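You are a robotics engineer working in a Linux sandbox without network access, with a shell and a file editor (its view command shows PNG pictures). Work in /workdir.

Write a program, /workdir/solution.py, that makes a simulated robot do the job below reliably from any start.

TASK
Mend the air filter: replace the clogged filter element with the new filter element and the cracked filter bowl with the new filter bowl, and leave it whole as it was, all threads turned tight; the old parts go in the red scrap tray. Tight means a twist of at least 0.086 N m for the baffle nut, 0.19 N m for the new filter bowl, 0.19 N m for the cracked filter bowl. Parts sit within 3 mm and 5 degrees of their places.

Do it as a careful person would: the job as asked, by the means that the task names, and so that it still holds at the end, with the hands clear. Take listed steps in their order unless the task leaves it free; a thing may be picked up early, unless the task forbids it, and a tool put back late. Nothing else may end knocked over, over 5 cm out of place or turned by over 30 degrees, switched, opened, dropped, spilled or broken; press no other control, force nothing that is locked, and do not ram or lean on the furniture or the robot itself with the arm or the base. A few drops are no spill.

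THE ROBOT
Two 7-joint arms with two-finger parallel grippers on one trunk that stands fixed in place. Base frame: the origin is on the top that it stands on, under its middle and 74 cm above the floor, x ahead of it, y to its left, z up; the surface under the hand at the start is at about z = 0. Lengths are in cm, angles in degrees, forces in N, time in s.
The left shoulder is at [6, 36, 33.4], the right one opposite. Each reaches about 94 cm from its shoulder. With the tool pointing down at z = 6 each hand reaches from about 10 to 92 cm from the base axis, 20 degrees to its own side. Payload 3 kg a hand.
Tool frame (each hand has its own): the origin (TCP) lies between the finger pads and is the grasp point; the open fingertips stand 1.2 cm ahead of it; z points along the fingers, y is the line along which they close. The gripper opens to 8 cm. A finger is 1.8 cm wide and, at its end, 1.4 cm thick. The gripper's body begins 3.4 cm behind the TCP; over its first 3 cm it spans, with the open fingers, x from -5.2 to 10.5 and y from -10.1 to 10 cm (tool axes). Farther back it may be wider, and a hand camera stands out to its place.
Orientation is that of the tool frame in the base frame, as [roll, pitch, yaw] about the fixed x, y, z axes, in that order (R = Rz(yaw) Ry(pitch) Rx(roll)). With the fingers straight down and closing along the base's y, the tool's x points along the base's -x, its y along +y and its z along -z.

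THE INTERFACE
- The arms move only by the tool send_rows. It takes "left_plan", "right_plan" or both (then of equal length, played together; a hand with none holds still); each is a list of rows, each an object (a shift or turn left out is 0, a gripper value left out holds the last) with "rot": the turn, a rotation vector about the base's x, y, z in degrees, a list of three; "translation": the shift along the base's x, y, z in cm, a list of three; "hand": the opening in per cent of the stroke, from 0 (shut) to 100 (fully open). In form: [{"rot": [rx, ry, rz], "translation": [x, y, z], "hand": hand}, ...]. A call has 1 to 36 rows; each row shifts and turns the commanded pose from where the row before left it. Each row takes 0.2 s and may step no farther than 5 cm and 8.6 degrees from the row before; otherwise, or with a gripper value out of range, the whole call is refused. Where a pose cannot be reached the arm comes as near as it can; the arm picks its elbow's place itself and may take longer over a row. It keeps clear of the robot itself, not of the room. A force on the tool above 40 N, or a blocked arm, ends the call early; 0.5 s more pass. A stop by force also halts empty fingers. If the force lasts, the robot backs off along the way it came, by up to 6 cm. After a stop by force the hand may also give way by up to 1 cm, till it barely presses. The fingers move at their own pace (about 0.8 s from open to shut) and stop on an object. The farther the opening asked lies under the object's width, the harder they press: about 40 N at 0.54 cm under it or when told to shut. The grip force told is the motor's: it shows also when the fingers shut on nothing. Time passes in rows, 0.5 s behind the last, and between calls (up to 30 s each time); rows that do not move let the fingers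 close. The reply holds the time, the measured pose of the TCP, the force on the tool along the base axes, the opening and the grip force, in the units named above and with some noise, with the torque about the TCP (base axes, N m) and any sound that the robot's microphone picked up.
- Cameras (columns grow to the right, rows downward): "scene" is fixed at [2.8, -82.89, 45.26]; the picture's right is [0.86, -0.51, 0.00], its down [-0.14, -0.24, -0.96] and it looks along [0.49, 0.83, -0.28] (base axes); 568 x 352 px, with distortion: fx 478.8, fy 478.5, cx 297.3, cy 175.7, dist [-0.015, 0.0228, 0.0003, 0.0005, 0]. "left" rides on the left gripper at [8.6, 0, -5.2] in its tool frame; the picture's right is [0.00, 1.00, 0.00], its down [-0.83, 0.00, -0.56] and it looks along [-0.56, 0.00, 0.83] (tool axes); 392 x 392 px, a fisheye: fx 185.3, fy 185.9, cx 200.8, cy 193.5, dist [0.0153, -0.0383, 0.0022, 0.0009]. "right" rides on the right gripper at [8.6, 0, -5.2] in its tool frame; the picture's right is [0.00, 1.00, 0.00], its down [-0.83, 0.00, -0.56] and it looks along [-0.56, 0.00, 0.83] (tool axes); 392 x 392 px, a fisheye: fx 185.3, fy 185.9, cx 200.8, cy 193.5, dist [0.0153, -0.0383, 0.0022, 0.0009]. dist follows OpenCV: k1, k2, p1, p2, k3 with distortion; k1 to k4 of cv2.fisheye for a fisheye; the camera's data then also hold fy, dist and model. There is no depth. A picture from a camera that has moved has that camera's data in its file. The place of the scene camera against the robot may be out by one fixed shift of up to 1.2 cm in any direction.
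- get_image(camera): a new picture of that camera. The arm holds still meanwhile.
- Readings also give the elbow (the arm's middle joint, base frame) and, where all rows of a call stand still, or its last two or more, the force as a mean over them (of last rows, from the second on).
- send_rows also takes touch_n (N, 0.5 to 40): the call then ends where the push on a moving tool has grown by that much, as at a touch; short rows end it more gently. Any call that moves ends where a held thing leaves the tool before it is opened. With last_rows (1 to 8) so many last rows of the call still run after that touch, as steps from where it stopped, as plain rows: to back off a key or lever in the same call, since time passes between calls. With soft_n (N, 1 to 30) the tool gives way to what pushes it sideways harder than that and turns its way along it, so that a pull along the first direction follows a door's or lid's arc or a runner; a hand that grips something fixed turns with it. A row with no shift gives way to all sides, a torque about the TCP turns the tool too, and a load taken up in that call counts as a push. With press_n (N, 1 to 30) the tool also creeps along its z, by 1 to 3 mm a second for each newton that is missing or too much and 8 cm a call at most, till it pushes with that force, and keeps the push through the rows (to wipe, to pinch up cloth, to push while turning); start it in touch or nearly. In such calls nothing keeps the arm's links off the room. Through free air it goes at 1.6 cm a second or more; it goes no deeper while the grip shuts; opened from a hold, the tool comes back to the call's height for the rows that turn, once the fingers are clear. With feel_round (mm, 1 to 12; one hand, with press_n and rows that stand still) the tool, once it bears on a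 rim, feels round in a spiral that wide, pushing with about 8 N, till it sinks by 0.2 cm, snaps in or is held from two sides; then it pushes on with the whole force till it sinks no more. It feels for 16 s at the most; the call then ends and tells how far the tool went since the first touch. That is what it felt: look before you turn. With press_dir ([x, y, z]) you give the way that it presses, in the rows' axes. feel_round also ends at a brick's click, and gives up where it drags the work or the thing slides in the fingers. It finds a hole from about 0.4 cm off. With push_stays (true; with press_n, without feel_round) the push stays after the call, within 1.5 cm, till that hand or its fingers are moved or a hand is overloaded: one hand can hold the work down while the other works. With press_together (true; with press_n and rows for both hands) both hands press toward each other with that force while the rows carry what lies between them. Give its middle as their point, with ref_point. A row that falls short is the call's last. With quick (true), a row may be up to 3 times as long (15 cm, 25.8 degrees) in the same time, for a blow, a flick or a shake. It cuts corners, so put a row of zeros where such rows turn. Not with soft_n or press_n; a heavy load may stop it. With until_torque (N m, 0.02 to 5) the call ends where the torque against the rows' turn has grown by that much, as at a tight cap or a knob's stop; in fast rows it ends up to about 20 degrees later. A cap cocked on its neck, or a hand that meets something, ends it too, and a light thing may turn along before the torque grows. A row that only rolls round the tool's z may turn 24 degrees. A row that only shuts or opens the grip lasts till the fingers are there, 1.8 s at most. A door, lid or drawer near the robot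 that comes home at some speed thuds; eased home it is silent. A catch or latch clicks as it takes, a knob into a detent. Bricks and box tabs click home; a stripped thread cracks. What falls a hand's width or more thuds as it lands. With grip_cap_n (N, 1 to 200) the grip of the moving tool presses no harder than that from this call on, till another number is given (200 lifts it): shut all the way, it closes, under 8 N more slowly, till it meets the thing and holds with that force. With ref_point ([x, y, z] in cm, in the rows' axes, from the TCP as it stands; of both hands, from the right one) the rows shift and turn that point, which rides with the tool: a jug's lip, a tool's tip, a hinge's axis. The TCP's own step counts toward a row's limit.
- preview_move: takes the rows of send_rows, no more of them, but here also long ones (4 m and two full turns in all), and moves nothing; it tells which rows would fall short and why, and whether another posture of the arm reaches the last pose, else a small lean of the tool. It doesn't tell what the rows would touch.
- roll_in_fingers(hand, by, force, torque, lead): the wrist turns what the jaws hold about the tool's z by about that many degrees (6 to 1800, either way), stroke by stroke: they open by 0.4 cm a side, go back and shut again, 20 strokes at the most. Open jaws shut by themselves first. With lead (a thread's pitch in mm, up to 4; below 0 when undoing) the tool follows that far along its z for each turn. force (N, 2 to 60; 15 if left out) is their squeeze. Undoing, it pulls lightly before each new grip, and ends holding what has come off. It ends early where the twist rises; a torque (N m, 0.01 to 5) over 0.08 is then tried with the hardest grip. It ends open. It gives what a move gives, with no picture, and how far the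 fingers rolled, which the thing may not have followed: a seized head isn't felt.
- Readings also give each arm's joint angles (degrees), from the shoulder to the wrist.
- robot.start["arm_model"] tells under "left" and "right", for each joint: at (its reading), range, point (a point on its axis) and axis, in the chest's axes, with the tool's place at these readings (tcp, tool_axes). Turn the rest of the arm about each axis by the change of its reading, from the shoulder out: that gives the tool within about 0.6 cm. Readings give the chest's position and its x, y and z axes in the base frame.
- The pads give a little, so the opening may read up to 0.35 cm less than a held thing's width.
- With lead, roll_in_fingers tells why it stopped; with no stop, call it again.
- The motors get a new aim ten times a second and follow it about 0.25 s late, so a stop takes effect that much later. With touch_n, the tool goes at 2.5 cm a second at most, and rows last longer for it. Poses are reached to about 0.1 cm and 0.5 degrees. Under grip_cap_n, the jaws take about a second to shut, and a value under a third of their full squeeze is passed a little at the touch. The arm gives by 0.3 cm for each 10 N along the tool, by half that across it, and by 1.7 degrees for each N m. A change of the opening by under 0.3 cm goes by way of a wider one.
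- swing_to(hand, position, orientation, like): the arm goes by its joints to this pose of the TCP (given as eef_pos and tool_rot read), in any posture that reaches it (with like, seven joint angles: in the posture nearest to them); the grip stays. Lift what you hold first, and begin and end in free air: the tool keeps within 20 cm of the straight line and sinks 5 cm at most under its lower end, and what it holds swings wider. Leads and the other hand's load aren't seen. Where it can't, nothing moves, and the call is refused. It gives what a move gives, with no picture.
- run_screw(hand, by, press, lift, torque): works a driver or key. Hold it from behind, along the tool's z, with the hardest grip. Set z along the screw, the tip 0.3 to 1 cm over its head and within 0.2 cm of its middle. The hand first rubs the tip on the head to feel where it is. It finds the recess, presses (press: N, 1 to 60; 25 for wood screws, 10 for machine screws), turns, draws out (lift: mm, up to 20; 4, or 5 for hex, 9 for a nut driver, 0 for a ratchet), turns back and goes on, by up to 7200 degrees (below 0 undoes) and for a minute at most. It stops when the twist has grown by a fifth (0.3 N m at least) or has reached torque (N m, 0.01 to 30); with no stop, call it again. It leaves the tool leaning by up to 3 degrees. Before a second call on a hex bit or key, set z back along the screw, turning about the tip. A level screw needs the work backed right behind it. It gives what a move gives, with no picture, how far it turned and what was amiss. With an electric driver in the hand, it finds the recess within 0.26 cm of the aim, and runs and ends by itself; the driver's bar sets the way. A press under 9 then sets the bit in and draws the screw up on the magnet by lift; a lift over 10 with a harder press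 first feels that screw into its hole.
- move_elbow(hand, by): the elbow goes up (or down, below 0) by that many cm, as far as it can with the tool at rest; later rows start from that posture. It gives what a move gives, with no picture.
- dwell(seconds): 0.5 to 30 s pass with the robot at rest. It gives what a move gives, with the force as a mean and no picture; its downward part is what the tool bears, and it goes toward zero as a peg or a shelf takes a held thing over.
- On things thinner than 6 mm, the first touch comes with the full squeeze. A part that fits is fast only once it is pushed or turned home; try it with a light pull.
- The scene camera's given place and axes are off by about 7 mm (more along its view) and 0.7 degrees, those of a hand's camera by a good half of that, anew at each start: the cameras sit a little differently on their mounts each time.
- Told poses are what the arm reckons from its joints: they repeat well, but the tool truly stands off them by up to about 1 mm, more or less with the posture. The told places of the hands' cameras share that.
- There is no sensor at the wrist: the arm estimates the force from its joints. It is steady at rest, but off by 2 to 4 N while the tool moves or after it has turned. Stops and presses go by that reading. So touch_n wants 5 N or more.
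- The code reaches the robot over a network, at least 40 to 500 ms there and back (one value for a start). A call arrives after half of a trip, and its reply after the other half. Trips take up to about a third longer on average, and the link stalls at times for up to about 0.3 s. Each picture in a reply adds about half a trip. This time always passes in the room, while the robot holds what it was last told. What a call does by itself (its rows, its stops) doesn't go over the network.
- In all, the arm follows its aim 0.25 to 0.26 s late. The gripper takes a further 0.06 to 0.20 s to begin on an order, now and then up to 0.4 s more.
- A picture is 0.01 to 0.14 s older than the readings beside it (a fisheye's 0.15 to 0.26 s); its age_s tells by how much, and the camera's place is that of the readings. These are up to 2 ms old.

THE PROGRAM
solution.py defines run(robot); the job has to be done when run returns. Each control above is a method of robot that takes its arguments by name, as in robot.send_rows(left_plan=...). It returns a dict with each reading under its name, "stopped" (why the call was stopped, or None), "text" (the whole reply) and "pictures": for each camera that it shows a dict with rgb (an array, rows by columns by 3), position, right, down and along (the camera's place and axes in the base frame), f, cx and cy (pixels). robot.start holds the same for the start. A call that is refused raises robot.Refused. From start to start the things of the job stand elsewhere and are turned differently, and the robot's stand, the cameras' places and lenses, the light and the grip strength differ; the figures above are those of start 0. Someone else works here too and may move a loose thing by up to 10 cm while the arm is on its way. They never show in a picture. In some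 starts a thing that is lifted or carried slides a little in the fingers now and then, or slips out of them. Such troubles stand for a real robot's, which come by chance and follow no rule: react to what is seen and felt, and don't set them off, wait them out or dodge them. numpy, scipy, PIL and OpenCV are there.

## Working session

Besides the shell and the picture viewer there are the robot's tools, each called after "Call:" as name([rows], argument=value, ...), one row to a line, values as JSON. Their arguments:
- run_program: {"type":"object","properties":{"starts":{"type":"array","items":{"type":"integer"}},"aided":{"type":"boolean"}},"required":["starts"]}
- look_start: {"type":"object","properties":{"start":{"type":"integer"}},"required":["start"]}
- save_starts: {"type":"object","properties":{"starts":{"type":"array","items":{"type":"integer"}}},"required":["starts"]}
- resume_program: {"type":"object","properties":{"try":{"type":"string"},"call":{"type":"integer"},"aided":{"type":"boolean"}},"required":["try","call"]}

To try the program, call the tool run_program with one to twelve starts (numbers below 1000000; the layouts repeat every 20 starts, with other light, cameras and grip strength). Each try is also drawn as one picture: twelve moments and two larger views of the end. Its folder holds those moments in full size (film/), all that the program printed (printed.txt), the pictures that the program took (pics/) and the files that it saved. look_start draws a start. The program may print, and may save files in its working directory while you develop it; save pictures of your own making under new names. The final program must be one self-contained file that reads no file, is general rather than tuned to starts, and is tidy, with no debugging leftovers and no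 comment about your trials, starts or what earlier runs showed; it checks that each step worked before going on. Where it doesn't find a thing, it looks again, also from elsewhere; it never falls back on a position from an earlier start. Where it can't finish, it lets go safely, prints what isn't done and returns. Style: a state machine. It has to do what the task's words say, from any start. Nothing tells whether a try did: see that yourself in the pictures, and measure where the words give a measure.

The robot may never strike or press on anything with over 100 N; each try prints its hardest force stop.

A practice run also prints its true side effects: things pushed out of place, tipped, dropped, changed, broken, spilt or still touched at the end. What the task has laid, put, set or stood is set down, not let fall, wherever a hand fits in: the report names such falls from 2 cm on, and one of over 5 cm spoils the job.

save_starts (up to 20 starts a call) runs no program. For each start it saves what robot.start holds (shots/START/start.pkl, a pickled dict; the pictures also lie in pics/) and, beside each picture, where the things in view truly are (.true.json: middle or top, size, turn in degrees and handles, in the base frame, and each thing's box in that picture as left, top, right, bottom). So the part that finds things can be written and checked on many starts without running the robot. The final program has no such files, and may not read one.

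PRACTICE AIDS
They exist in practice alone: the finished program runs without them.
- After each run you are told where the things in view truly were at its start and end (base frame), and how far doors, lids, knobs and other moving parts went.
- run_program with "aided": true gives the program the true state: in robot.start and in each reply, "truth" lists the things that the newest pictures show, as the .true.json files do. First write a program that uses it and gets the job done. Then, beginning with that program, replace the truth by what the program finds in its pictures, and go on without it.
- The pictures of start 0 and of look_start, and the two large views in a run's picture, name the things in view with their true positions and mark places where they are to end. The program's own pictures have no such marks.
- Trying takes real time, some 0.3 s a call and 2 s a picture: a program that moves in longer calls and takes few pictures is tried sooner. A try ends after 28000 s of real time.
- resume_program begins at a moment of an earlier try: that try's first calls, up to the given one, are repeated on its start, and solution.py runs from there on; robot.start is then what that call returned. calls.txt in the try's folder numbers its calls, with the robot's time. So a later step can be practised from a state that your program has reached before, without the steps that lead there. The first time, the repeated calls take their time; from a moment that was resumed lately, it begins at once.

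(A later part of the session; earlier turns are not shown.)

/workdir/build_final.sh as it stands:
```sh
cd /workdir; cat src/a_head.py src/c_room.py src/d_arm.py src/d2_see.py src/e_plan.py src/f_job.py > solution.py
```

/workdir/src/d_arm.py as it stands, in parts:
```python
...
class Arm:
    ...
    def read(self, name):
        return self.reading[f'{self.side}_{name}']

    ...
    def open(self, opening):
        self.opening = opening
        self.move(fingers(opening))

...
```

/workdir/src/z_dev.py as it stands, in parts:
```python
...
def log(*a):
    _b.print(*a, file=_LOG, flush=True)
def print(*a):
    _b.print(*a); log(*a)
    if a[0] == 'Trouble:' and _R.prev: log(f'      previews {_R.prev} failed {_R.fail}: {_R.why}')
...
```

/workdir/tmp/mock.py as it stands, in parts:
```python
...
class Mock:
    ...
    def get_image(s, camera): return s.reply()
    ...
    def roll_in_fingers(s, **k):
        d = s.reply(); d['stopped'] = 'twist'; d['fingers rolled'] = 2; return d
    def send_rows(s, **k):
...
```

```bash
cd /workdir; sed -n 140,218p runs/040_start300/calls.txt | tr '\n' ';'; echo; ls runs/040_start300 runs/040_start300/pics | head -80; grep -n -A14 "== tighten baffle" runs/041_start300/log.txt | cut -c1-330
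```

```text
140 286.7 s send_rows;141 287.6 s send_rows;142 287.7 s preview_move;143 289.7 s send_rows;144 290.5 s send_rows;145 291.7 s send_rows;146 294.1 s send_rows;147 296.5 s send_rows;148 297.5 s send_rows;149 298.3 s send_rows;150 304.0 s send_rows;151 309.6 s send_rows;152 315.4 s send_rows;153 321.0 s send_rows;154 326.6 s send_rows;155 332.2 s send_rows;156 337.8 s send_rows;157 343.6 s send_rows;158 349.6 s send_rows;159 355.2 s send_rows;160 356.6 s send_rows;161 358.0 s send_rows;162 382.6 s roll_in_fingers;163 383.9 s send_rows;164 396.5 s roll_in_fingers;165 397.5 s send_rows;166 410.3 s roll_in_fingers;167 411.3 s send_rows;168 426.7 s roll_in_fingers;169 427.5 s send_rows;170 450.7 s roll_in_fingers;171 452.5 s send_rows;172 466.1 s roll_in_fingers;173 467.3 s send_rows;174 481.2 s roll_in_fingers;175 482.6 s send_rows;176 496.1 s roll_in_fingers;177 497.1 s send_rows;178 520.2 s roll_in_fingers;179 521.6 s send_rows;180 521.7 s get_image;181 523.0 s send_rows;182 523.1 s preview_move;183 525.0 s send_rows;184 526.2 s send_rows;185 528.0 s send_rows;186 528.8 s send_rows;187 552.5 s roll_in_fingers;188 554.1 s send_rows;189 567.2 s roll_in_fingers;190 568.0 s send_rows;191 582.8 s roll_in_fingers;192 583.5 s send_rows;193 609.3 s roll_in_fingers;194 610.7 s send_rows;195 641.8 s roll_in_fingers;196 643.3 s send_rows;197 666.0 s roll_in_fingers;198 667.7 s send_rows;199 721.2 s roll_in_fingers;200 723.1 s send_rows;201 751.1 s roll_in_fingers;202 752.7 s send_rows;203 784.1 s roll_in_fingers;204 785.5 s send_rows;205 785.6 s get_image;206 787.2 s send_rows;207 787.3 s preview_move;208 789.5 s send_rows;209 790.7 s send_rows;210 792.5 s send_rows;211 793.3 s send_rows;212 853.8 s roll_in_fingers;213 856.0 s send_rows;214 867.6 s roll_in_fingers;215 870.2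 s send_rows;216 871.3 s send_rows;217 872.1 s send_rows;218 872.2 s get_image;
runs/040_start300:
calls.txt
film
film.png
pics
printed.txt
solution.py

runs/040_start300/pics:
000_left.json
000_left.png
000_right.json
000_right.png
000_scene.json
000_scene.png
007_right.json
007_right.png
011_right.json
011_right.png
015_right.json
015_right.png
017_right.json
017_right.png
033_right.json
033_right.png
052_right.json
052_right.png
058_right.json
058_right.png
092_right.json
092_right.png
098_right.json
098_right.png
110_right.json
110_right.png
115_right.json
115_right.png
120_right.json
120_right.png
123_right.json
123_right.png
130_right.json
130_right.png
135_right.json
135_right.png
139_right.json
139_right.png
142_right.json
142_right.png
159_right.json
159_right.png
162_right.json
162_right.png
165_right.json
165_right.png
220_right.json
220_right.png
250_right.json
250_right.png
264_right.json
264_right.png
268_right.json
268_right.png
271_right.json
271_right.png
299_right.json
299_right.png
303_right.json
303_right.png
179:== tighten baffle nut cpu 18
180- 162  371.2 r n1 [32.12, 16.0, 15.42] yaw 0 tilt -0 F [-1.9, 3.3, -1.3] Tz -0.03 w 3.33 0.1   
181- 163  372.6 r n4 [32.04, 15.97, 15.32] yaw 91 tilt 0 F [2.2, 2.2, -3.2] Tz -0.24 w 3.33 0.1   
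182- 164  399.8 r n0 [32.14, 15.99, 15.34] yaw 104 tilt 0 F [0.4, 3.0, -2.2] Tz -0.09 w 3.43 0.1 {'hand': 'right', 'by': 400, 'force': 22, 'torque': 0.15, 'lead': 1.0} STOP the twist at the wrist rose to the torque asked for {'fingers rolled': 212.0, 'strokes': 4}
183- 165  400.8 r n2 [32.16, 15.96, 15.32] yaw 90 tilt 0 F [1.5, 2.0, -0.8] Tz -0.09 w 3.43 0.1   
184- 166  412.4 r n0 [32.13, 15.94, 15.31] yaw 85 tilt 0 F [2.1, 1.2, -2.3] Tz -0.17 w 3.45 0.1 {'hand': 'right', 'by': 400, 'force': 22, 'torque': 0.15, 'lead': 1.0} STOP the twist at the wrist rose to the torque asked for {'fingers rolled': 2.0, 'strokes': 2}
185- 167  415.1 r n5 [32.12, 15.94, 15.32] yaw 72 tilt 0 F [1.8, 2.2, -1.7] Tz -0.13 w 2.14 21.4 {'grip_cap_n': 22}  
186- 168  416.3 r n1 [32.12, 15.94, 15.32] yaw 72 tilt 0 F [2.2, 2.1, -2.0] Tz -0.21 w 4.74 0.1   
187- 169  417.1 r n1 [32.07, 15.96, 15.33] yaw 90 tilt 0 F [1.3, 2.2, -2.3] Tz -0.13 w 4.74 0.0   
188- 170 PIC p021 height_above  [32.0, 16.0, 14.4] tilt 0 z [13.6, 15.2]
189-      -> height_above 0.02  
190- 171  418.0 r n1 [32.08, 15.93, 17.55] yaw 90 tilt 0 F [0.7, 1.7, -2.4] Tz -0.19 w 4.74 0.0   
191-== start_thread new filter bowl cpu 18
192-== fetch new filter bowl cpu 18
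193- 173  420.9 r n10 [23.27, -3.2, 12.74] yaw 90 tilt 0 F [2.8, 3.6, -1.7] Tz -0.13 w 7.04 0.0   
```

```bash
cd /workdir; cat > solution.py <<'EOF'
import numpy as np
from scipy.spatial.transform import Rotation
def run(robot):
    r = robot.start
    p0 = np.array(r['right_eef_pos']); R0 = Rotation.from_euler('xyz', r['right_tool_rot'], degrees=True)
    print('start', r['time'], p0, r['right_tool_rot'], r['right_force'], r['right_wrist_torque'], r['right_width'])
    for i in range(9):
        r = robot.roll_in_fingers(hand='right', by=400, force=22, torque=0.15, lead=1.0)
        t = [(x['centre'], x.get('yaw')) for x in r.get('truth') or [] if x['name'] == 'baffle nut']
        print(i, r['time'], r['right_eef_pos'], r['right_tool_rot'][2], r['right_force'], r['right_wrist_torque'], r['right_width'], r['stopped'], r.get('fingers rolled'), r.get('strokes'), t)
        R = Rotation.from_euler('xyz', r['right_tool_rot'], degrees=True)
        rot = (R0 * R.inv()).as_rotvec(degrees=True); sh = p0 - np.array(r['right_eef_pos'])
        n = max(1, int(np.ceil(np.linalg.norm(rot) / 7.5)))
        r = robot.send_rows(right_plan=[{'rot': (rot / n).tolist(), 'translation': (sh / n).tolist()}] * n)
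        g = robot.get_image(camera='right')
        print('   back', r['right_wrist_torque'], [(x['centre'], x.get('yaw')) for x in g.get('truth') or [] if x['name'] == 'baffle nut'])
EOF
```

```text
(no output)
```

Call:
resume_program(try="040_start300", call=161, aided=true)

```text
start 300: the program ran to its end; ended at 631 s after 27 calls; force stops 0; side effects: none; picture: runs/042_start300/film.png
truly, at the start (base frame, cm): new filter element middle [50.5, 12.0, 1.6], turned 72.0 degrees; new filter bowl middle [23.9, -2.9, 4.3], turned 43.0 degrees; cracked filter bowl middle [32.0, 16.0, 13.3], turned -90.0 degrees; red scrap tray top [32.0, -15.0, 0.4], turned -90.0 degrees; leaflet middle [65.7, 12.3, 13.3], turned -88.0 degrees; red scrap tray middle [32.0, -15.0, 1.3], turned -90.0 degrees
truly, at the end (base frame, cm): new filter element middle [32.0, 16.0, 12.0], turned 147.0 degrees; baffle nut middle [32.0, 16.0, 14.4], turned 170.0 degrees; new filter bowl middle [23.9, -2.9, 4.3], turned 43.0 degrees; clogged filter element middle [31.4, -13.3, 2.0], turned -90.0 degrees; cracked filter bowl middle [34.7, -18.8, 4.7], turned 0.0 degrees; red scrap tray top [32.0, -15.0, 0.4], turned -90.0 degrees; leaflet middle [65.7, 12.3, 13.3], turned -88.0 degrees; red scrap tray middle [32.0, -15.0, 1.3], turned -90.0 degrees
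start 358.0 [32.19 15.93 15.34] [-180.0, -0.3, -89.8] [-1.6, -0.2, 0.2] [-0.18, 0.15, -0.03] 3.33
0 383.5 [32.11, 15.98, 15.33] -54.1 [-2.0, 1.9, -0.2] [-0.28, -0.16, -0.14] 3.43 the twist at the wrist rose to the torque asked for 191.0 4 []
   back [-0.57, -0.11, -0.09] [([32.0, 16.0, 14.4], -178.0)]
1 434.9 [32.14, 15.96, 15.41] -0.5 [0.8, 1.2, 1.5] [-0.18, 0.1, -0.15] 3.45 the twist at the wrist rose to the torque asked for 311.0 5 [([32.0, 16.0, 14.4], 174.0)]
   back [-0.56, 0.1, -0.02] [([32.0, 16.0, 14.4], 174.0)]
2 485.1 [32.06, 15.98, 15.32] -19.1 [0.9, 0.6, -0.4] [-0.05, 0.06, -0.18] 3.43 the twist at the wrist rose to the torque asked for 288.0 7 [([32.0, 16.0, 14.4], 173.0)]
   back [-0.41, 0.07, 0.01] [([32.0, 16.0, 14.4], 173.0)]
3 499.5 [32.11, 15.9, 15.31] -91.8 [1.0, 1.4, -0.2] [-0.19, 0.36, -0.06] 3.45 the twist at the wrist rose to the torque asked for 1.0 2 [([32.0, 16.0, 14.4], 173.0)]
   back [-0.22, 0.02, -0.06] [([32.0, 16.0, 14.4], 173.0)]
4 552.4 [32.12, 16.01, 15.4] -78.9 [-0.7, 3.7, -0.3] [-0.53, 0.12, -0.25] 3.43 the twist at the wrist rose to the torque asked for 345.0 6 [([32.0, 16.0, 14.4], 171.0)]
   back [-0.61, 0.34, -0.14] [([32.0, 16.0, 14.4], 171.0)]
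5 565.3 [32.11, 15.88, 15.41] -93.3 [-0.5, 1.3, -1.1] [-0.32, 0.08, -0.1] 3.45 the twist at the wrist rose to the torque asked for 2.0 2 [([32.0, 16.0, 14.4], 171.0)]
   back [-0.29, 0.02, -0.04] [([32.0, 16.0, 14.4], 171.0)]
6 604.5 [32.13, 16.01, 15.36] -82.4 [-1.1, 0.7, 1.0] [-0.44, -0.02, -0.06] 3.4 the twist at the wrist rose to the torque asked for 174.0 5 [([32.0, 16.0, 14.4], 170.0)]
   back [-0.45, -0.02, -0.09] [([32.0, 16.0, 14.4], 170.0)]
7 617.3 [32.1, 15.9, 15.3] -94.8 [0.1, 2.4, 0.2] [-0.58, 0.02, -0.06] 3.33 the twist at the wrist rose to the torque asked for 2.0 2 [([32.0, 16.0, 14.4], 170.0)]
   back [-0.36, 0.11, -0.11] [([32.0, 16.0, 14.4], 170.0)]
8 630.0 [32.13, 15.93, 15.34] -93.5 [-0.4, 0.9, -1.0] [-0.39, 0.23, -0.1] 3.33 the twist at the wrist rose to the torque asked for 2.0 2 [([32.0, 16.0, 14.4], 170.0)]
   back [-0.41, 0.11, -0.05] [([32.0, 16.0, 14.4], 170.0)]
```

```bash
cd /workdir; sh build_final.sh; md5sum solution.py; cat tmp/tw2.py; python3 tmp/tw2.py 033 039 041 2>&1 | tail -30; python3 tmp/tw.py 033 039 041
```

```text
37220dfc2e142ad81283a4043fe87ef9  solution.py
import re,glob,pickle,sys,numpy as np
for f in sorted(sum([glob.glob('/workdir/runs/'+p+'*/log.txt') for p in sys.argv[1:]],[])):
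    s=open(f).read(); out=[]
    for name in ('baffle nut','new filter bowl'):
        m=list(re.finditer(r'== fetch %s[^\n]*\n((?:(?!\n== ).)*)\n== start_thread[^\n]*\n((?:(?!\n== ).)*)\n== tighten.*?PIC (p\d+)'%name,s,re.S))
        if not m: continue
        m=m[-1]
        def yaw(p):
            d=pickle.load(open(f[:-7]+p+'.pkl','rb')); t=[t for t in d.get('truth') or [] if t['name']==name]; return t[0]['yaw'] if t else np.nan
        y0=yaw(re.findall(r'PIC (p\d+)',m[1])[-1]); h0=float(re.findall(r'yaw (-?\d+)',m[1])[-1]); h1=float(re.findall(r'yaw (-?\d+)',m[2])[0])
        out.append('%6.0f'%((y0+h1-h0-yaw(m[3]))%360))
    print(f[14:-8],*out)
033_start234     13    178
033_start263      7    177
033_start264      6    178
033_start268      6    178
033_start271      8    178
033_start272      7    178
033_start274      6    178
033_start275      8    177
033_start276     13    178
033_start277     13    177
033_start278     13    178
033_start279     12    177
039_start280     12    180
039_start281     14    180
039_start282     13    181
039_start285     13    180
039_start286     13    180
039_start287     15    180
039_start289     13    180
039_start290     28    180
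041_start300     13    180
033_start234 | 169 0 =169                   yaw    -9 | 165 1 =166                   yaw    27
033_start263 | 181 2 =183                   yaw  -177 | 174 1 =175                   yaw    22
033_start264 | 193 2 =195                   yaw    -1 | 166 1 =167                   yaw  -119
033_start268 | 182 2 =184                   yaw  -180 | 155 1 =156                   yaw  -176
033_start271 | 189 2 =191                   yaw   180 | 164 1 =165                   yaw   162
033_start272 | 175 2 =177                   yaw     0 | 175 1 =176                   yaw    64
033_start274 | 165 2 =167                   yaw    -1 | 165 1 =166                   yaw    28
033_start275 | 175 2 =177                   yaw   179 | 174 2 =176                   yaw   154
033_start276 | 202 13 114 1 =330            yaw   174 | 155 2 =157                   yaw  -103
033_start277 | 189 48 2 =239                yaw   -12 | 175 2 =177                   yaw  -155
033_start278 | 191 23 2 =216                yaw   -10 | 165 1 =166                   yaw   -33
033_start279 | 210 1 =211                   yaw    -8 | 166 1 =167                   yaw    -7
039_start280 | 182 32 44 31 2 =291          yaw    -6 | 158 2 =160                   yaw  -137
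039_start281 | 182 2 =184                   yaw   -10 | 158 2 =160                   yaw   157
039_start282 | 175 18 234 2 =429            yaw   -25 | 164 2 =166                   yaw   -66
039_start285 | 184 19 1 =204                yaw    10 | 174 1 =175                   yaw  -142
039_start286 | 185 2 =187                   yaw   174 | 165 1 =166                   yaw  -105
039_start287 | 171 64 2 =237                yaw   159 | 158 2 =160                   yaw  -142
039_start289 | 195 2 =197                   yaw    -7 | 163 1 =164                   yaw    40
039_start290 | 227 146 2 =375               yaw   159 | 174 2 =176                   yaw   -93
041_start300 | 212 2 =214                   yaw   -12 | 159 2 =161                   yaw  -137
```

```bash
cd /workdir; grep -h "'lead'" runs/*/log.txt | sed -e "s/.*'lead': [-0-9.]*}//" -e "s/{'fingers.*//" -e "s/{'heard.*//" | sort | uniq -c | sort -rn | cut -c1-220
python3 - <<'EOF'
import re,glob
import numpy as np
firsts={'baffle nut':[], 'new filter bowl':[]}
for f in sorted(glob.glob('/workdir/runs/0[23]*/log.txt')):
    s=open(f).read()
    for name in firsts:
        for m in re.finditer(r'== start_thread %s[^\n]*\n((?:(?!\n== ).)*)\n== tighten %s[^\n]*\n((?:(?!\n== ).)*)'%(name,name),s,re.S):
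            seq=re.findall(r"'lead': [\d.]+\} (STOP \w+ \w+)?.*'fingers rolled': ([-\d.]+)",m[2])
            if seq: firsts[name].append((float(seq[0][1]),'twist' in seq[0][0],f[14:-8]))
for n,v in firsts.items():
    v.sort(); print(n,len(v),v[:5],v[-4:])
EOF
```

```text
    425  STOP the twist at the wrist rose to the torque asked for 
      2   
      1  STOP the force on the tool passed its limit at 40 N (the readings are from after the stop); the commanded pose is now the measured one 
baffle nut 98 [(164.0, True, '026_start189'), (165.0, True, '022_start131'), (165.0, True, '025_start169'), (165.0, True, '026_start195'), (165.0, True, '028_start214')] [(267.0, True, '029_start231'), (373.0, True, '025_start172'), (400.0, False, '024_start143'), (400.0, False, '029_start228')]
new filter bowl 94 [(41.0, False, '031_start236'), (153.0, True, '025_start172'), (154.0, True, '029_start219'), (155.0, True, '022_start138'), (155.0, True, '025_start176')] [(175.0, True, '033_start272'), (175.0, True, '033_start277'), (178.0, True, '030_start232'), (180.0, True, '021_start119')]
```

```bash
cd /workdir; cat src/c_room.py src/e_plan.py
```

```text
# ---------------------------------------------------------------------------- keeping clear

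def grid(xs, ys, zs, radius=0.0):
    return np.array([[x, y, z, radius] for x, y, z in product(xs, ys, zs)])


ACROSS_HAND = np.linspace(-10.1, 10.1, 14)
HAND_BODY = np.vstack([
    grid([-2.4, 0.0, 2.4], ACROSS_HAND, [-3.4]),
    grid([-2.6, 2.6], ACROSS_HAND, [-6.5]),
    grid([-3.1, 3.1], ACROSS_HAND[[0, 3, 10, 13]], [-10.0, -14.0]),
    grid([-5.2, -3.8], [-1.7, 0.0, 1.7], [-4.5, -8.3]),                 # the box behind
    grid([4.5, 6.2, 7.8, 9.3, 10.8], [-1.5, 1.5], [-4.6, -8.3]),        # the camera
    grid([0.0], [0.0], [-13.0, -17.0, -21.0], radius=5.0)])
FINGER_BALLS = slice(len(HAND_BODY), -1)
CAMERA = np.array([8.6, 0.0, -5.2])
WRIST_BEHIND, WRIST_OFFSET, WRIST_RADIUS = 20.7, 8.8, 6.5


def hand_balls(poses, opening, shoulder):
    """Balls that cover the hand and the wrist at each pose: their middles and their radii."""
    inner = opening / 2
    balls = np.vstack([HAND_BODY] + [
        grid([-0.9, 0.9], [side * inner, side * (inner + thick)], [z])
        for side in (-1, 1) for z, thick in ((1.2, 1.4), (-0.8, 1.9), (-2.4, 2.8))])
    frames = tool_frame(poses).as_matrix()
    middles = poses[:, None, :3] + balls[:, :3] @ frames.transpose(0, 2, 1)
    along = frames[:, :, 2]
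    wrist = poses[:, :3] - WRIST_BEHIND * along
    inward = np.cross(along, np.cross((shoulder - wrist) * [1, 1, 0], along))
    wrist = wrist + WRIST_OFFSET * inward / np.linalg.norm(inward, axis=1, keepdims=True)
    return np.concatenate([middles, wrist[:, None]], 1), np.append(balls[:, 3], WRIST_RADIUS)


def prism_gap(side, above):
    return np.hypot(np.maximum(side, 0), np.maximum(above, 0)) + np.minimum(np.maximum(side, above), 0)


def post_gap(points, middle, radius, top):
    side = np.hypot(points[..., 0] - middle[0], points[..., 1] - middle[1]) - radius
    return prism_gap(side, points[..., 2] - top)


def robot_gap(points):
    """The distance from each point to the robot's mast, its foot and bracket, and the arms' bases."""
    bracket = prism_gap((np.abs(points[..., :2]) - [8.0, 2.2]).max(-1), np.abs(points[..., 2] - 9.0) - 1.5)
    return np.min([bracket, post_gap(points, (0, 0), 4.4, 10.0), post_gap(points, (0, 0), 1.7, 200.0),
                   post_gap(points, (6, 36), 7.0, 40.0), post_gap(points, (6, -36), 7.0, 40.0)], 0)


class Room:
    """What stands on the table, as far as it is known."""

    def __init__(self):
        self.old_bowl = Part('cracked filter bowl', BOWL, (AMBER_WALL,), Place.FILTER)
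        self.nut = Part('baffle nut', NUT, (YELLOW_NUT,), Place.FILTER)
        self.old_element = Part('clogged filter element', ELEMENT, (BROWN_TUBE,), Place.FILTER)
        self.new_element = Part('new filter element', ELEMENT, (PALE_TUBE,), Place.UNKNOWN)
        self.new_bowl = Part('new filter bowl', BOWL, (BRASS_DRAIN, CLEAR_WALL), Place.UNKNOWN)
        self.parts = [self.old_bowl, self.nut, self.old_element, self.new_element, self.new_bowl]
        self.filter = None   # [x, y] of its axis
        self.tray = None     # [x, y, yaw] of its middle and long side
        self.leaflet = None  # [x, y, yaw] of the middle of its front edge, facing inward
        self.far_edge = 99.0  # x at which the mat ends, before the wall

    def set_filter(self, axis):
        self.filter = np.array(axis)
        for part in self.parts:
            if part.place == Place.FILTER:
                part.foot = self.on_axis(part.shape.seat)

    def on_axis(self, z):
        return np.array([*self.filter, z])

    def outside_tray(self, points):
        return (np.abs(to_local(points, self.tray)[..., :2]) - TRAY_INSIDE).max(-1)

    def resting(self, spot):
        """Where something comes to stand at this spot: on the table, or on the tray's floor."""
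        in_tray = self.tray is not None and self.outside_tray(spot) < 0
        return np.array([*spot[:2], TRAY_FLOOR if in_tray else 0.0])

    def put_down(self, part, foot, axis=UP):
        """Notes that the part rests loose with its foot here, or with None that it is lost."""
        part.place = Place.UNKNOWN
        if foot is not None:
            spot = self.resting(foot + axis * part.shape.height / 2)
            part.foot, part.axis = part.shape.posed(spot, axis), axis
            part.place = Place.TRAY if spot[2] else Place.TABLE

    def hides(self, cameras, part, middle):
        """For each place of a camera: whether something stands between it and the part's middle."""
        sight = middle + np.linspace(0, 1, 25)[:, None, None] * (cameras - middle)
        return np.minimum(self.gaps(sight, part), robot_gap(sight)).min(0) < 0.4 * part.shape.radius

    def gaps(self, points, but=None):
        """The distance from each point to the nearest thing other than the given part."""
        gaps = [self.far_edge + 1.0 - points[..., 0]]
        if self.filter is not None:
            gaps += [post_gap(points, self.filter, HOUSING_RADIUS, HOUSING_TOP),
                     post_gap(points, self.filter, 6.5, 0.6)]
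            if but is None or but.place != Place.FILTER:
                top = max([NUT.seat + NUT.height] + [part.shape.seat + part.shape.height for part in self.parts
                                                     if part.place in (Place.FILTER, Place.UNKNOWN)])
                gaps.append(post_gap(points, self.filter, BOWL.radius, top))
        for part in self.parts:
            if part is not but and part.place in (Place.TABLE, Place.TRAY):
                edge = rims(part.shape, part.foot, part.axis)
                radius = np.linalg.norm((edge - part.middle)[:, :2], axis=1).max()
                gaps.append(post_gap(points, part.middle, radius, edge[:, 2].max()))
        if self.tray is not None:
            wall = np.abs(self.outside_tray(points) - TRAY_WALL / 2) - TRAY_WALL / 2
            gaps.append(prism_gap(wall, points[..., 2] - TRAY_RIM))
        if self.leaflet is not None:
            depth, across, z = np.moveaxis(to_local(points, self.leaflet), -1, 0)
            face = (z * LEAFLET_LEAN - depth * LEAFLET_HEIGHT) / np.hypot(LEAFLET_LEAN, LEAFLET_HEIGHT)
            profile = np.max([face, z - LEAFLET_HEIGHT, depth - LEAFLET_DEPTH], 0)
            gaps.append(prism_gap(np.abs(across) - LEAFLET_HALF_WIDTH, profile))
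        return np.min(gaps, 0)

    def clearance(self, arm, poses, opening, but=None, load=None):
        """At each pose: how far the hand and its load stay from the things, and the hand from the robot."""
        poses = np.atleast_2d(poses)
        middles, radii = hand_balls(poses, opening, arm.shoulder)
        gaps = (self.gaps(middles, but) - radii).min(1)
        gaps = np.minimum(gaps, 3 * np.delete(middles[..., 2] - radii, FINGER_BALLS, 1).min(1))
        if load is not None:
            edge = np.vstack([rims(load.part.shape, load.foot, load.axis), load.foot])
            edge = poses[:, None, :3] + edge @ tool_frame(poses).as_matrix().transpose(0, 2, 1)
            gaps = np.minimum(gaps, np.minimum(self.gaps(edge, load.part), robot_gap(edge)).min(1))
        return gaps, (robot_gap(middles) - radii).min(1)


# ---------------------------------------------------------------------------- planning

HUBS = ((30.0, 0.0), (36.0, -14.0), (28.0, 14.0))
TILTS = (0, -15, 15, 25, -30, -45, -55)
LOWEST_GRASP = 1.7   # at which the fingertips stay off the surface
NEAREST_WRIST, EASY_WRIST, FARTHEST_WRIST = 30.5, 66.0, 77.0   # level distance from the shoulder
ABOVE_LOOSE_PARTS = 11.5   # height of the tool at which the fingers pass over them


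@dataclass
class Target:
    """Spots at which a part may be set down."""
    spots: np.ndarray
    costs: np.ndarray
    opening: float   # to which the fingers open there
    to_stand: bool   # whether a fallen part is to be turned up


def hover_over(pose, part):
    """The pose from which the hand comes down on the part, and to which it lifts it."""
    if part.place == Place.FILTER:
        return at_height(pose, part.shape.clear + part.shape.grip)
    return at_height(pose, max(pose[2] + 7.0, ABOVE_LOOSE_PARTS))


def wrists_at(poses):
    return poses[..., :3] - WRIST_BEHIND * tool_frame(poses).apply([0, 0, 1])


def unlike(ranked):
    """Leaves out the poses that are close to a better one."""
    kept = []
    for cost, pose in ranked:
        if all(np.abs((pose - other) / [2.5, 2.5, 2.5, 20, 10]).max() > 1 for other in kept):
            kept.append(pose)
            yield cost, pose


class Planner:
    """Finds the poses at which a hand fits in, and the ways between them."""

    def __init__(self, room, worker):
        self.room, self.worker = room, worker
        self.cramped = False   # whether grasps are sought in finer steps and with no room to spare

    def leg(self, arm, start, goal, opening, load, level):
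        """The lowest way across that keeps clear of things, from the level of the higher or of the lower end on."""
        for z in np.arange(level(start[2], goal[2]), 60.0, 2.0):
            ends = at_height(start, z), at_height(goal, z)
            poses = between(*ends, int(np.abs((ends[1] - ends[0]) / [2, 2, 2, 10, 10]).max()) + 1)
            gaps, _ = self.room.clearance(arm, np.vstack([ends[0], poses, goal]), opening, load=load)
            if gaps[:-1].min() > np.clip(min(gaps[0], gaps[-1]) - 0.1, 1.0, 2.0):
                return [pose for pose, last in zip((*ends, goal), (start, *ends)) if np.abs(pose - last).max() > 0.01]
        return None

    def ways(self, arm, start, goal, opening, load):
        """The straight way, then ways by a point between the arms at which the hand turns."""
        for level, hub in product((max, min), (None, *HUBS)):
            stations = [start, goal]
            if hub is not None:
                turn = between(make_pose([*hub, 0], *start[3:]), make_pose([*hub, 0], *goal[3:]), 12)
                z = next(z for z in np.arange(max(min(start[2], goal[2]), 14.0), 200.0, 2.0) if z > 50 or
                         self.room.clearance(arm, raised(turn, z), opening, load=load)[0].min() > 2.0)
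                stations[1:1] = [make_pose([*hub, z], *pose[3:]) for pose in (start, goal)]
            legs = [self.leg(arm, *ends, opening, load, level) for ends in zip(stations, stations[1:])]
            if None not in legs:
                yield sum(legs, [])

    def way_to(self, arm, goal, onward=(), opening=None):
        """A way to the goal that the arm can go, and go on from through the onward poses."""
        for way in self.ways(arm, arm.aim, goal, opening or arm.opening, arm.load):
            if not way + list(onward) or arm.reaches(way + list(onward)):
                return way
        return None

    def ranked(self, arm, poses, opening, but=None, load=None, extra=0.0):
        """Those of the poses at which the hand fits in, with their costs, the most comfortable first."""
        poses = np.array(poses)
        gaps, off_robot = self.room.clearance(arm, poses, opening, but, load)
        wrists = wrists_at(poses)
        reach = arm.distance(wrists)
        setbacks = sum(np.linalg.norm((wrists - wrists_at(other))[:, :2], axis=1) < 2.5 for other in arm.setbacks)
        cost = (np.abs(poses[:, 4]) / 8 + np.abs(poses[:, 3] - arm.easy_yaw) / 90 + extra + 5 * setbacks
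                + 2 * np.maximum(2.5 - gaps, 0) + np.maximum(4 - off_robot, 0)
                + np.maximum(NEAREST_WRIST + 2.5 - reach, 0) + np.maximum(reach - EASY_WRIST, 0) / 3)
        spare = 0.0 if self.cramped else 0.3 if arm.load else 0.6
        fits = ((gaps > spare) & (off_robot > -1.5) & (setbacks < 2)
                & (reach > NEAREST_WRIST) & (reach < FARTHEST_WRIST))
        return [(cost[k], poses[k]) for k in np.argsort(cost) if fits[k]]

    def grasps(self, arm, part, tilt):
        """Ranked poses that grip the part; better those from which the camera sees it."""
        yaws = arm.easy_yaw + np.arange(-150, 151, 5) if self.cramped else arm.yaws
        poses = np.array([make_pose(part.grasp_point(yaw, tilt), yaw, tilt) for yaw in yaws])
        poses[:, 2] = np.maximum(poses[:, 2], self.room.resting(part.middle)[2] + LOWEST_GRASP)
        askew = np.abs(tool_frame(poses).apply([0, 1, 0]) @ part.axis)
        usable = askew * part.shape.height < 4.5
        poses, askew = poses[usable], askew[usable]
        cameras = poses[:, :3] + tool_frame(poses).apply(CAMERA)
        rise = (hover_over(poses[0], part) - poses[0])[:3]
        blind = 4.0 * self.room.hides(cameras + rise, part, part.middle) + self.room.hides(cameras, part, part.middle)
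        return self.ranked(arm, poses, part.opening, but=part, extra=blind + 10 * askew)

    def in_the_way(self, arms, part, suspects):
        """That loose part near this one without which the hands would have the most grasps of it, or None."""
        def grasps_without(other):
            place, other.place = other.place, Place.HAND
            count = sum(len(self.grasps(arm, part, tilt)) for arm, tilt in product(arms, TILTS))
            other.place = place
            return count

        near = [other for other in suspects if other is not part and other.place in (Place.TABLE, Place.TRAY)
                and np.linalg.norm((other.middle - part.middle)[:2]) < 16]
        return max(near, key=grasps_without, default=None)

    def viewpoints(self, arm, part):
        """Ranked poses from which the camera has a free view of the part; better those near its top end."""
        top = part.middle + part.axis * [1, 1, 0] * part.shape.height / 2
        poses = np.array([make_pose(top - heading(yaw) * back + UP * up, yaw)
                          for yaw, back, up in product(arm.yaws, (-6, 0, 9, 18), (11, 18, 26))])
        cameras = poses[:, :3] + tool_frame(poses).apply(CAMERA)
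        costs = np.linalg.norm(cameras - top, axis=1) / 5 + 20 * self.room.hides(cameras, part, part.middle)
        return self.ranked(arm, poses, FULL_OPENING, extra=costs)

    def in_tray(self, _, part):
        shares = np.array(list(product(np.linspace(-1, 1, 5), repeat=2)))
        spots = np.column_stack([shares * (TRAY_INSIDE - part.shape.radius - 1.3), np.full(len(shares), TRAY_FLOOR)])
        return Target(from_local(spots, self.room.tray), 0.3 * (2 - np.abs(shares).sum(1)), part.width + 1.2, False)

    def on_table(self, arm, part):
        """Spots on open table, best well away from other things, where the worker can turn about the part."""
        room, worker = self.room, self.worker
        spots = np.array(list(product(np.arange(18.0, 55, 2), np.arange(-32.0, 33, 2), [0.0])))
        free = np.minimum(room.gaps(spots, part), room.outside_tray(spots))
        usable = (free > 4.5) & (worker.distance(spots) > 33)
        spots, free = spots[usable], free[usable]
        turns = worker.easy_yaw + np.arange(-90, 91, 30)
        poses = np.array([make_pose(spot + UP * part.shape.grip, yaw) for spot in spots for yaw in turns])
        gaps = np.minimum(room.clearance(worker, poses, part.opening, but=part)[0], 3).reshape(len(spots), -1)
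        quarter = np.max([gaps[:, k:k + 4].min(1) for k in range(4)], 0)
        costs = (2 * (3 - quarter) + 0.3 * (3 - np.maximum(gaps.min(1), 0))
                 + 0.3 * np.maximum(8 + part.shape.height / 2 - free, 0) + 0.3 * np.maximum(24 - robot_gap(spots), 0)
                 + np.linalg.norm(spots[:, :2] - room.filter, axis=1) / 30
                 + np.maximum(arm.distance(spots) - EASY_WRIST + 10, 0) / 5)
        best = np.argsort(costs)[:20]
        return Target(spots[best], costs[best], part.opening, True)

    def set_downs(self, arm, load, target):
        """Ranked poses that set the load down on the target; one that stays lying, best with its top to the worker."""
        tilts = {load.tilt: 0.0}
        if target.to_stand and not load.part.upright:
            tilts = {load.tilt: 30.0, **dict.fromkeys(load.righting_tilts(), 0.0)}
        found = []
        for tilt, extra in tilts.items():
            offsets = np.array([load.pose_over(np.zeros(3), yaw, tilt) for yaw in arm.yaws])
            offsets[:, 2] = np.maximum(offsets[:, 2], LOWEST_GRASP)
            poses = (np.pad(target.spots, ((0, 0), (0, 2)))[:, None] + offsets).reshape(-1, 5)
            top_away = tool_frame(offsets).apply(load.axis) @ heading(self.worker.easy_yaw)
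            costs = (target.costs[:, None] + extra + 3 * target.to_stand * top_away).ravel()
            found += islice(unlike(self.ranked(arm, poses, target.opening, load.part, load, costs)), 12)
        return sorted(found, key=lambda end: end[0])

    def carries(self, arm, part, target):
        """Grasps of the part, each with the poses to set it down at; the best first."""
        found = []
        for tilt in TILTS:
            ends = None
            for cost, grasp in islice(self.grasps(arm, part, tilt), None if part.upright else 5):
                if ends is None or not part.upright:
                    ends = self.set_downs(arm, Load.gripped(part, grasp), target)
                if ends:
                    found.append((cost + ends[0][0], grasp, [end for _, end in ends]))
        return sorted(found, key=lambda carry: carry[0])

    def first_carry(self, arm, part, carries):
        """The first grasp that the arm reaches and can go on from to one of its ends, and the way there."""
        hopeless = set()
        for _, grasp, ends in carries[:60]:
            hover = hover_over(grasp, part)
            way = grasp[4] not in hopeless and self.way_to(arm, hover, [grasp, hover], part.opening)
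            if way or way == []:
                load = Load.gripped(part, grasp)
                if not ends or any(arm.reaches(way + [grasp, hover] + rest + [end]) for end in ends
                                   for rest in islice(self.ways(arm, hover, raised(end, 4.0), part.width, load), 2)):
                    return grasp, way
                hopeless.add(grasp[4])
        return None
```

```bash
cd /workdir; cat src/d2_see.py
```

```text
# ---------------------------------------------------------------------------- seeing

CELL = 0.3
TABLE = np.stack(np.meshgrid(np.arange(-12, 78, CELL), np.arange(-54, 66, CELL), [0.0], indexing='ij'), -1)[:, :, 0]
GRIPPER_TINT = np.array([0.25, 0.0])
COARSE_TO_FINE = ((12.0, 0.4), (3.0, 0.1))   # reach of an edge in pixels, first step of the search
CONFIRMED, CONVINCING = 0.5, 0.72            # the match of a part where it is expected, and anywhere else
LEVEL, PLUMB = np.eye(3)[:2], np.eye(3)[2:]


def blurred(image, sigma):
    return cv2.GaussianBlur(image.astype(np.float32), (0, 0), sigma)


class Picture:
    """A picture of a hand's camera: the ray and the tint of each pixel."""

    def __init__(self, shot, arm, mount_error):
        self.axes = np.array([shot['right'], shot['down'], shot['along']], float)
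        self.told, self.mount_error = np.array(shot['position'], float), mount_error
        self.focal, self.centre = np.array([shot['f'], shot['fy']]), np.array([shot['cx'], shot['cy']])
        self.distortion = np.array(shot['dist'], float)
        size = np.array(shot['rgb'].shape[1::-1])
        pixels = np.stack(np.meshgrid(*map(np.arange, size)), -1)
        flat = cv2.fisheye.undistortPoints((pixels - self.centre) / self.focal, np.eye(3), self.distortion)
        rays = np.dstack([flat, np.ones(flat.shape[:2])]) @ self.axes
        self.rays = rays / np.linalg.norm(rays, axis=2, keepdims=True)
        lit = np.linalg.norm(pixels - size / 2, axis=2) < size[0] / 2 - 6
        free, on_body = self.past_gripper(arm)
        self.valid = lit & free
        tint = np.log(blurred(shot['rgb'], 0.6) + 6) @ np.array([[1, -0.5], [0, 1], [-1, -0.5]])
        mat = np.median(tint[lit & on_body], 0) - GRIPPER_TINT
        alike = self.valid & (np.abs(tint - mat).max(2) < 0.1)
        self.tint = tint - (np.median(tint[alike], 0) if alike.sum() > 2000 else mat)
        self.known_layers = {}

    @property
    def place(self):
        return self.told + self.mount_error @ self.axes

    def past_gripper(self, arm):
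        """The pixels that see past the gripper, and those that lie well on its grey body."""
        frame = arm.orientation.as_matrix()
        start, rays = (self.place - arm.position) @ frame, self.rays @ frame
        free, gap = True, arm.read('width') / 2 - 0.25
        for x in (0.9, -0.9, 2.4):
            hit = start + rays * ((start[0] - x) / np.maximum(-rays[..., :1], 1e-3))
            free = free & ((hit[..., 2] > 1.9) | (np.abs(hit[..., 1]) < gap) | (x > 1))
        return free & (hit[..., 2] > -3.6), hit[..., 2] < -4.5

    def share(self, tint):
        """How surely each pixel shows the tint, from 0 to 1."""
        (cool, warm), (purple, green) = tint.warmth, tint.greenness
        warmth, greenness = self.tint[..., 0], self.tint[..., 1]
        inside = np.min([warmth - cool, warm - warmth, 2 * (greenness - purple), 2 * (green - greenness)], 0)
        return (np.clip(0.5 + inside / tint.softness, 0, 1) * self.valid).astype(np.float32)

    def layers(self, tint):
        """The share of the tint, and by how much it exceeds that round each pixel, from coarse to fine."""
        if tint not in self.known_layers:
            share = self.share(tint)
            self.known_layers[tint] = np.array([share] + [
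                share - blurred(share, sigma) / (blurred(self.valid, sigma) + 1e-6) for sigma, _ in COARSE_TO_FINE])
        return self.known_layers[tint]

    def read_at(self, image, points):
        """What an image of the picture's size holds where these points are seen."""
        local = (points - self.place) @ self.axes.T
        off_axis = np.hypot(local[..., :1], local[..., 1:2]) + 1e-9
        angle = np.minimum(np.arctan2(off_axis, local[..., 2:]), 1.3)
        bent = angle * np.polyval([*self.distortion[::-1], 1.0], angle ** 2)
        pixels = self.centre + self.focal * local[..., :2] * bent / off_axis
        return cv2.remap(image.astype(np.float32), pixels.astype(np.float32), None, cv2.INTER_LINEAR)

    def plan_view(self, image, *heights):
        """The image as a map of the table: the least that it holds over each cell at these heights."""
        return np.min([self.read_at(image, TABLE + UP * z) for z in heights], 0)

    def blobs(self, skin, *heights):
        """The places on the table over which a spot of the skin's size and tint shows, the plainest first."""
        plan, size = self.plan_view(self.share(skin.tint), *heights), skin.sections[0][0] / CELL
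        blobs = blurred(plan, 0.5 * size) - blurred(plan, 1.5 * size)
        peaks = (blobs > 0.2) & (blobs == cv2.dilate(blobs, np.ones((9, 9))))
        return TABLE[peaks][np.argsort(-blobs[peaks])]

    def takes_in(self, shape, foot, axis):
        """Whether nearly all of a part lies in the free part of the picture."""
        return self.read_at(self.valid, rims(shape, foot, axis)[None]).mean() > 0.9


class Patch:
    """The pixels round the place where a skin is expected, to compare its outline with."""

    def __init__(self, picture, skin, foot, axis):
        self.picture, self.sections = picture, skin.sections
        radius, low, high = skin.sections[0][0], skin.sections[0][1], skin.sections[-1][2]
        toward = foot + axis * (low + high) / 2 - picture.place
        distance = np.linalg.norm(toward)
        reach = (np.hypot(radius, (high - low) / 2) + 1.2) / distance + 0.03
        near = picture.valid & (picture.rays @ toward > distance * np.cos(reach))
        self.rays, (self.share, *self.edges) = picture.rays[near], picture.layers(skin.tint)[:, near]

    def outside(self, foot, axis):
        """By about how many pixels each ray misses the skin; below 0 where it hits."""
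        start = self.picture.place - foot
        level = start - axis * (start @ axis)
        climb, along = self.rays @ axis + 1e-9, self.rays @ level
        run = np.maximum(1 - climb ** 2, 1e-9)
        misses = []
        for radius, *heights in self.sections:
            ends = (np.array(heights)[:, None] - start @ axis) / climb
            way = np.clip(-along / run, ends.min(0), ends.max(0))
            off_axis = np.sqrt(np.maximum(level @ level + 2 * way * along + way ** 2 * run, 0))
            misses.append((off_axis - radius) / (np.abs(way) + 1e-9))
        return np.min(misses, 0) * self.picture.focal[0]

    def score(self, foot, axis, level):
        return -np.tanh(self.outside(foot, axis)) @ self.edges[level]

    def match(self, foot, axis):
        """How much more of the tint there is inside the outline than just round it: 1 at best."""
        outside = self.outside(foot, axis)
        inner, ring = self.share[outside < -0.5], self.share[(outside > 1.5) & (outside < 5)]
        return inner.mean() - ring.mean() if len(inner) > 2 and len(ring) > 2 else 0.0


def fit(patches, stance, start):
    """The numbers for which stance(numbers, patch), a foot and an axis, suits the patches best, and the match."""
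    numbers = np.array(start, float)
    for level, (_, step) in enumerate(COARSE_TO_FINE):
        simplex = numbers + np.vstack([0 * numbers, step * np.eye(len(numbers))])
        numbers = minimize(lambda trial: -sum(patch.score(*stance(trial, patch), level) for patch in patches),
                           numbers, method='Nelder-Mead',
                           options={'initial_simplex': simplex, 'xatol': step / 10, 'fatol': np.inf}).x
    return numbers, np.mean([patch.match(*stance(numbers, patch)) for patch in patches])


def patches_of(pictures, part, foot, axis):
    """A patch for each skin in each picture in which the part itself does not hide it."""
    def angle(picture):
        toward = picture.place - foot - axis * part.shape.height
        return np.degrees(np.arccos(toward @ axis / np.linalg.norm(toward)))

    return [Patch(picture, skin, foot, axis) for picture in pictures for skin in part.skins
            if angle(picture) <= skin.hidden_from]


def fit_part(picture, part, foot, axis, ways):
    """Shifts a part along these directions until it suits the picture. Gives its foot and the match."""
    patches = patches_of([picture], part, foot, axis)
    shift, match = fit(patches, lambda shift, _: (foot + shift @ ways, axis), np.zeros(len(ways)))
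    return foot + shift @ ways, match


def evidence(pictures, part, foot, axis):
    """What each skin in each picture says for (above 0) or against the part being there."""
    return np.array([patch.match(foot, axis) - CONFIRMED for patch in patches_of(pictures, part, foot, axis)])


def fit_resting(pictures, part, point, anchor, lean):
    """Slides and turns a leaning part, from where its axis has the point at the height anchor.

    Gives the weight of the evidence, the foot and the axis for each fit that convinces.
    """
    def stance(numbers, _=None):
        axis = leaning(lean, 15 * sum(numbers[2:]))
        return point + numbers[:2] @ LEVEL - axis * anchor, axis

    starts = [np.array([0, 0, turn]) for turn in range(0, 24, 2)] if lean % 180 else [np.zeros(2)]
    for start in sorted(starts, key=lambda start: -evidence(pictures, part, *stance(start)).sum())[:2]:
        foot, axis = stance(fit(patches_of(pictures, part, *stance(start)), stance, start)[0])
        says = evidence(pictures, part, foot, axis)
        if says.mean() > CONVINCING - CONFIRMED:
            yield says.sum(), foot, axis


def match_outline(plan, template, yaws):
    """Slides and turns a template over a map of the table. Gives the best [x, y, yaw] and its score."""
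    steps = np.arange(-90, 91) * CELL
    around = np.stack(np.meshgrid(steps, steps, [0.0], indexing='ij'), -1)[:, :, 0]
    scores = []
    for yaw in yaws:
        weights = template(*np.moveaxis(to_local(around, [0, 0, yaw])[..., :2], -1, 0)).astype(np.float32)
        scores.append(cv2.filter2D(plan, -1, weights / np.abs(weights).sum(), borderType=cv2.BORDER_CONSTANT))
    turn, *cell = np.unravel_index(np.argmax(scores), np.shape(scores))
    return np.array([*TABLE[tuple(cell)][:2], yaws[turn]]), np.max(scores)


def tray_template(x, y):
    outside = np.maximum(np.abs(x) - TRAY_INSIDE[0], np.abs(y) - TRAY_INSIDE[1]) - TRAY_WALL
    return -np.sign(outside) * (np.abs(outside) < 1.5)


def leaflet_template(depth, across):
    """Paper behind the front edge; mat before it and, with more weight, beside its ends."""
    beyond = np.abs(across) - LEAFLET_HALF_WIDTH
    return np.where(depth > 0, -np.sign(beyond) * (1 + 4 * (beyond > -3)), -1) * (np.abs(depth) < 2.5) * (beyond < 3)


class Eyes:
    """Finds things in the pictures of the hands' cameras and enters them in the room."""

    def __init__(self, robot, room):
        self.robot, self.room = robot, room
        self.mount_errors = {'left': np.zeros(3), 'right': np.zeros(3)}
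        self.overviews = []

    def take(self, arm):
        shot = self.robot.get_image(camera=arm.side)['pictures'][arm.side]
        return Picture(shot, arm, self.mount_errors[arm.side])

    def shows(self, picture, part, foot, axis):
        return (picture.takes_in(part.shape, foot, axis)
                and not self.room.hides(picture.place[None], part, foot + axis * part.shape.height / 2)[0])

    def find(self, pictures, part, z=0.0):
        """The foot of the part wherever it stands at that height, or None."""
        skin, found = part.skins[0], [(CONVINCING, None)]
        _, low, high = skin.sections[0]
        for picture in pictures:
            spots = picture.blobs(skin, z + low + 0.1, z + high - 0.1) + UP * z
            for spot in islice((spot for spot in spots if self.shows(picture, part, spot, UP)), 4):
                rest = spot if z else self.room.resting(spot)
                foot, match = fit_part(picture, part, rest, UP, LEVEL)
                if self.shows(picture, part, foot, UP):
                    found.append((match, foot))
        return max(found, key=lambda entry: entry[0])[1]

    def find_lost(self, pictures, part):
        """Enters the part in that way of resting which suits all of the pictures best. Tells whether one does."""
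        room, found = self.room, [(0.0, None, UP)]
        for picture, skin, lean in product(pictures, part.skins, part.shape.leans):
            anchor, axis = np.mean(skin.sections[0][1:]), leaning(lean, 0)
            height = part.shape.posed(np.zeros(3), axis)[2] + axis[2] * anchor
            points = (room.resting(spot) + UP * height for spot in picture.blobs(skin, height))
            for point in islice((point for point in points if not room.hides(picture.place[None], part, point)[0]), 3):
                found += [(weight, *stance) for weight, *stance in fit_resting(pictures, part, point, anchor, lean)
                          if all(self.shows(view, part, *stance) for view in pictures)]
        room.put_down(part, *max(found, key=lambda entry: entry[0])[1:])
        return part.place != Place.UNKNOWN

    def find_tray(self, picture):
        """Tells whether the tray stands somewhere else than was known."""
        room = self.room
        plan = picture.plan_view(picture.share(RED) - picture.share(MAT), 0.0, TRAY_RIM)
        tray, score = match_outline(plan, tray_template, np.arange(0.0, 180.0, 3.0))
        if score < 0.62:
            return False
        moved = room.tray is not None and np.linalg.norm((tray - room.tray)[:2]) > 3.0
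        if moved:
            tray[2] = room.tray[2] + (tray[2] - room.tray[2] + 90) % 180 - 90
            for part in room.parts:
                if part.place == Place.TRAY:
                    part.foot = from_local(to_local(part.foot, room.tray), tray)
        if moved or room.tray is None or score > 0.8:
            room.tray = tray
        return moved

    def survey(self, arm):
        """Adds a picture from above to those of the whole table. Tells whether everything has been found."""
        room, pictures = self.room, self.overviews
        pictures.append(self.take(arm))
        mat = np.max([picture.plan_view(picture.share(MAT), 0.0) for picture in pictures], 0)
        seen = np.max([picture.plan_view(picture.valid, 0.0) for picture in pictures], 0)
        room.far_edge = TABLE[(mat > 0.5).sum(1) * CELL > 12, 0, 0].max(initial=0.0)
        leaflet, score = match_outline(seen - 2 * mat, leaflet_template, np.arange(-60.0, 61.0, 2.0))
        room.leaflet = leaflet if score > 0.6 else None
        self.find_tray(pictures[-1])
        if room.filter is None:
            foot = self.find(pictures[-1:], room.old_bowl, BOWL.seat)
            if foot is None:
                return False
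            room.set_filter(foot[:2])
        for part in room.parts:
            if part.place == Place.UNKNOWN:
                room.put_down(part, self.find(pictures, part))
        return (len(pictures) > 1 and room.tray is not None and room.leaflet is not None
                and all(part.place != Place.UNKNOWN for part in room.parts))

    def look(self, arm, wanted=None):
        """Checks the loose things that are in view, and measures the wanted part anew. Tells whether any has moved."""
        room, picture = self.room, self.take(arm)
        moved = self.find_tray(picture)
        for part in room.parts:
            if part.place == Place.TABLE or (part is wanted and part.place == Place.TRAY):
                before = part.foot
                foot, match = fit_part(picture, part, before, part.axis, LEVEL)
                if match < CONFIRMED:
                    if not (part.upright and self.shows(picture, part, before, UP)):
                        continue
                    foot = self.find([picture], part)
                elif part is not wanted:
                    continue
                if foot is not None or (part is wanted and part.place == Place.TABLE):
                    room.put_down(part, foot, part.axis)
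                    moved = moved or foot is None or np.linalg.norm(foot - before) > 1.2
        return moved

    def is_between_fingers(self, arm, part):
        picture = self.take(arm)
        foot, match = fit_part(picture, part, part.foot, UP, LEVEL)
        if match > CONFIRMED:
            return np.linalg.norm(foot - part.foot) < 1.0
        return self.room.hides(picture.place[None], part, part.middle)[0]

    def height_above(self, arm, part, spot):
        """How far the foot of the part is above the spot, or None if it is not there."""
        foot, match = fit_part(self.take(arm), part, spot + 0.2 * UP, UP, PLUMB)
        return foot[2] - spot[2] if match > 0.25 and -0.8 < foot[2] - spot[2] < 2.0 else None

    def height_on_filter(self, arm, part):
        return self.height_above(arm, part, self.room.on_axis(part.shape.seat))

    def find_filter(self, pictures):
        """Measures the filter's axis in close pictures from opposite sides, whose errors cancel."""
        bowl = self.room.old_bowl
        feet, matches = zip(*(fit_part(picture, bowl, bowl.foot, UP, LEVEL) for picture in pictures))
        if min(matches) < CONFIRMED:
            raise Trouble('the old bowl is not where it was seen')
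        self.room.set_filter(np.mean(feet, 0)[:2])

    def calibrate(self, arm, pictures):
        """Finds how the camera sits on its mount, from pictures of the old bowl on the felt axis."""
        foot = self.room.old_bowl.foot
        patches = [Patch(picture, AMBER_WALL, foot, UP) for picture in pictures]
        error, match = fit(patches, lambda error, patch: (foot - error @ patch.picture.axes, UP), np.zeros(3))
        if match > CONFIRMED:
            self.mount_errors[arm.side] += error
```

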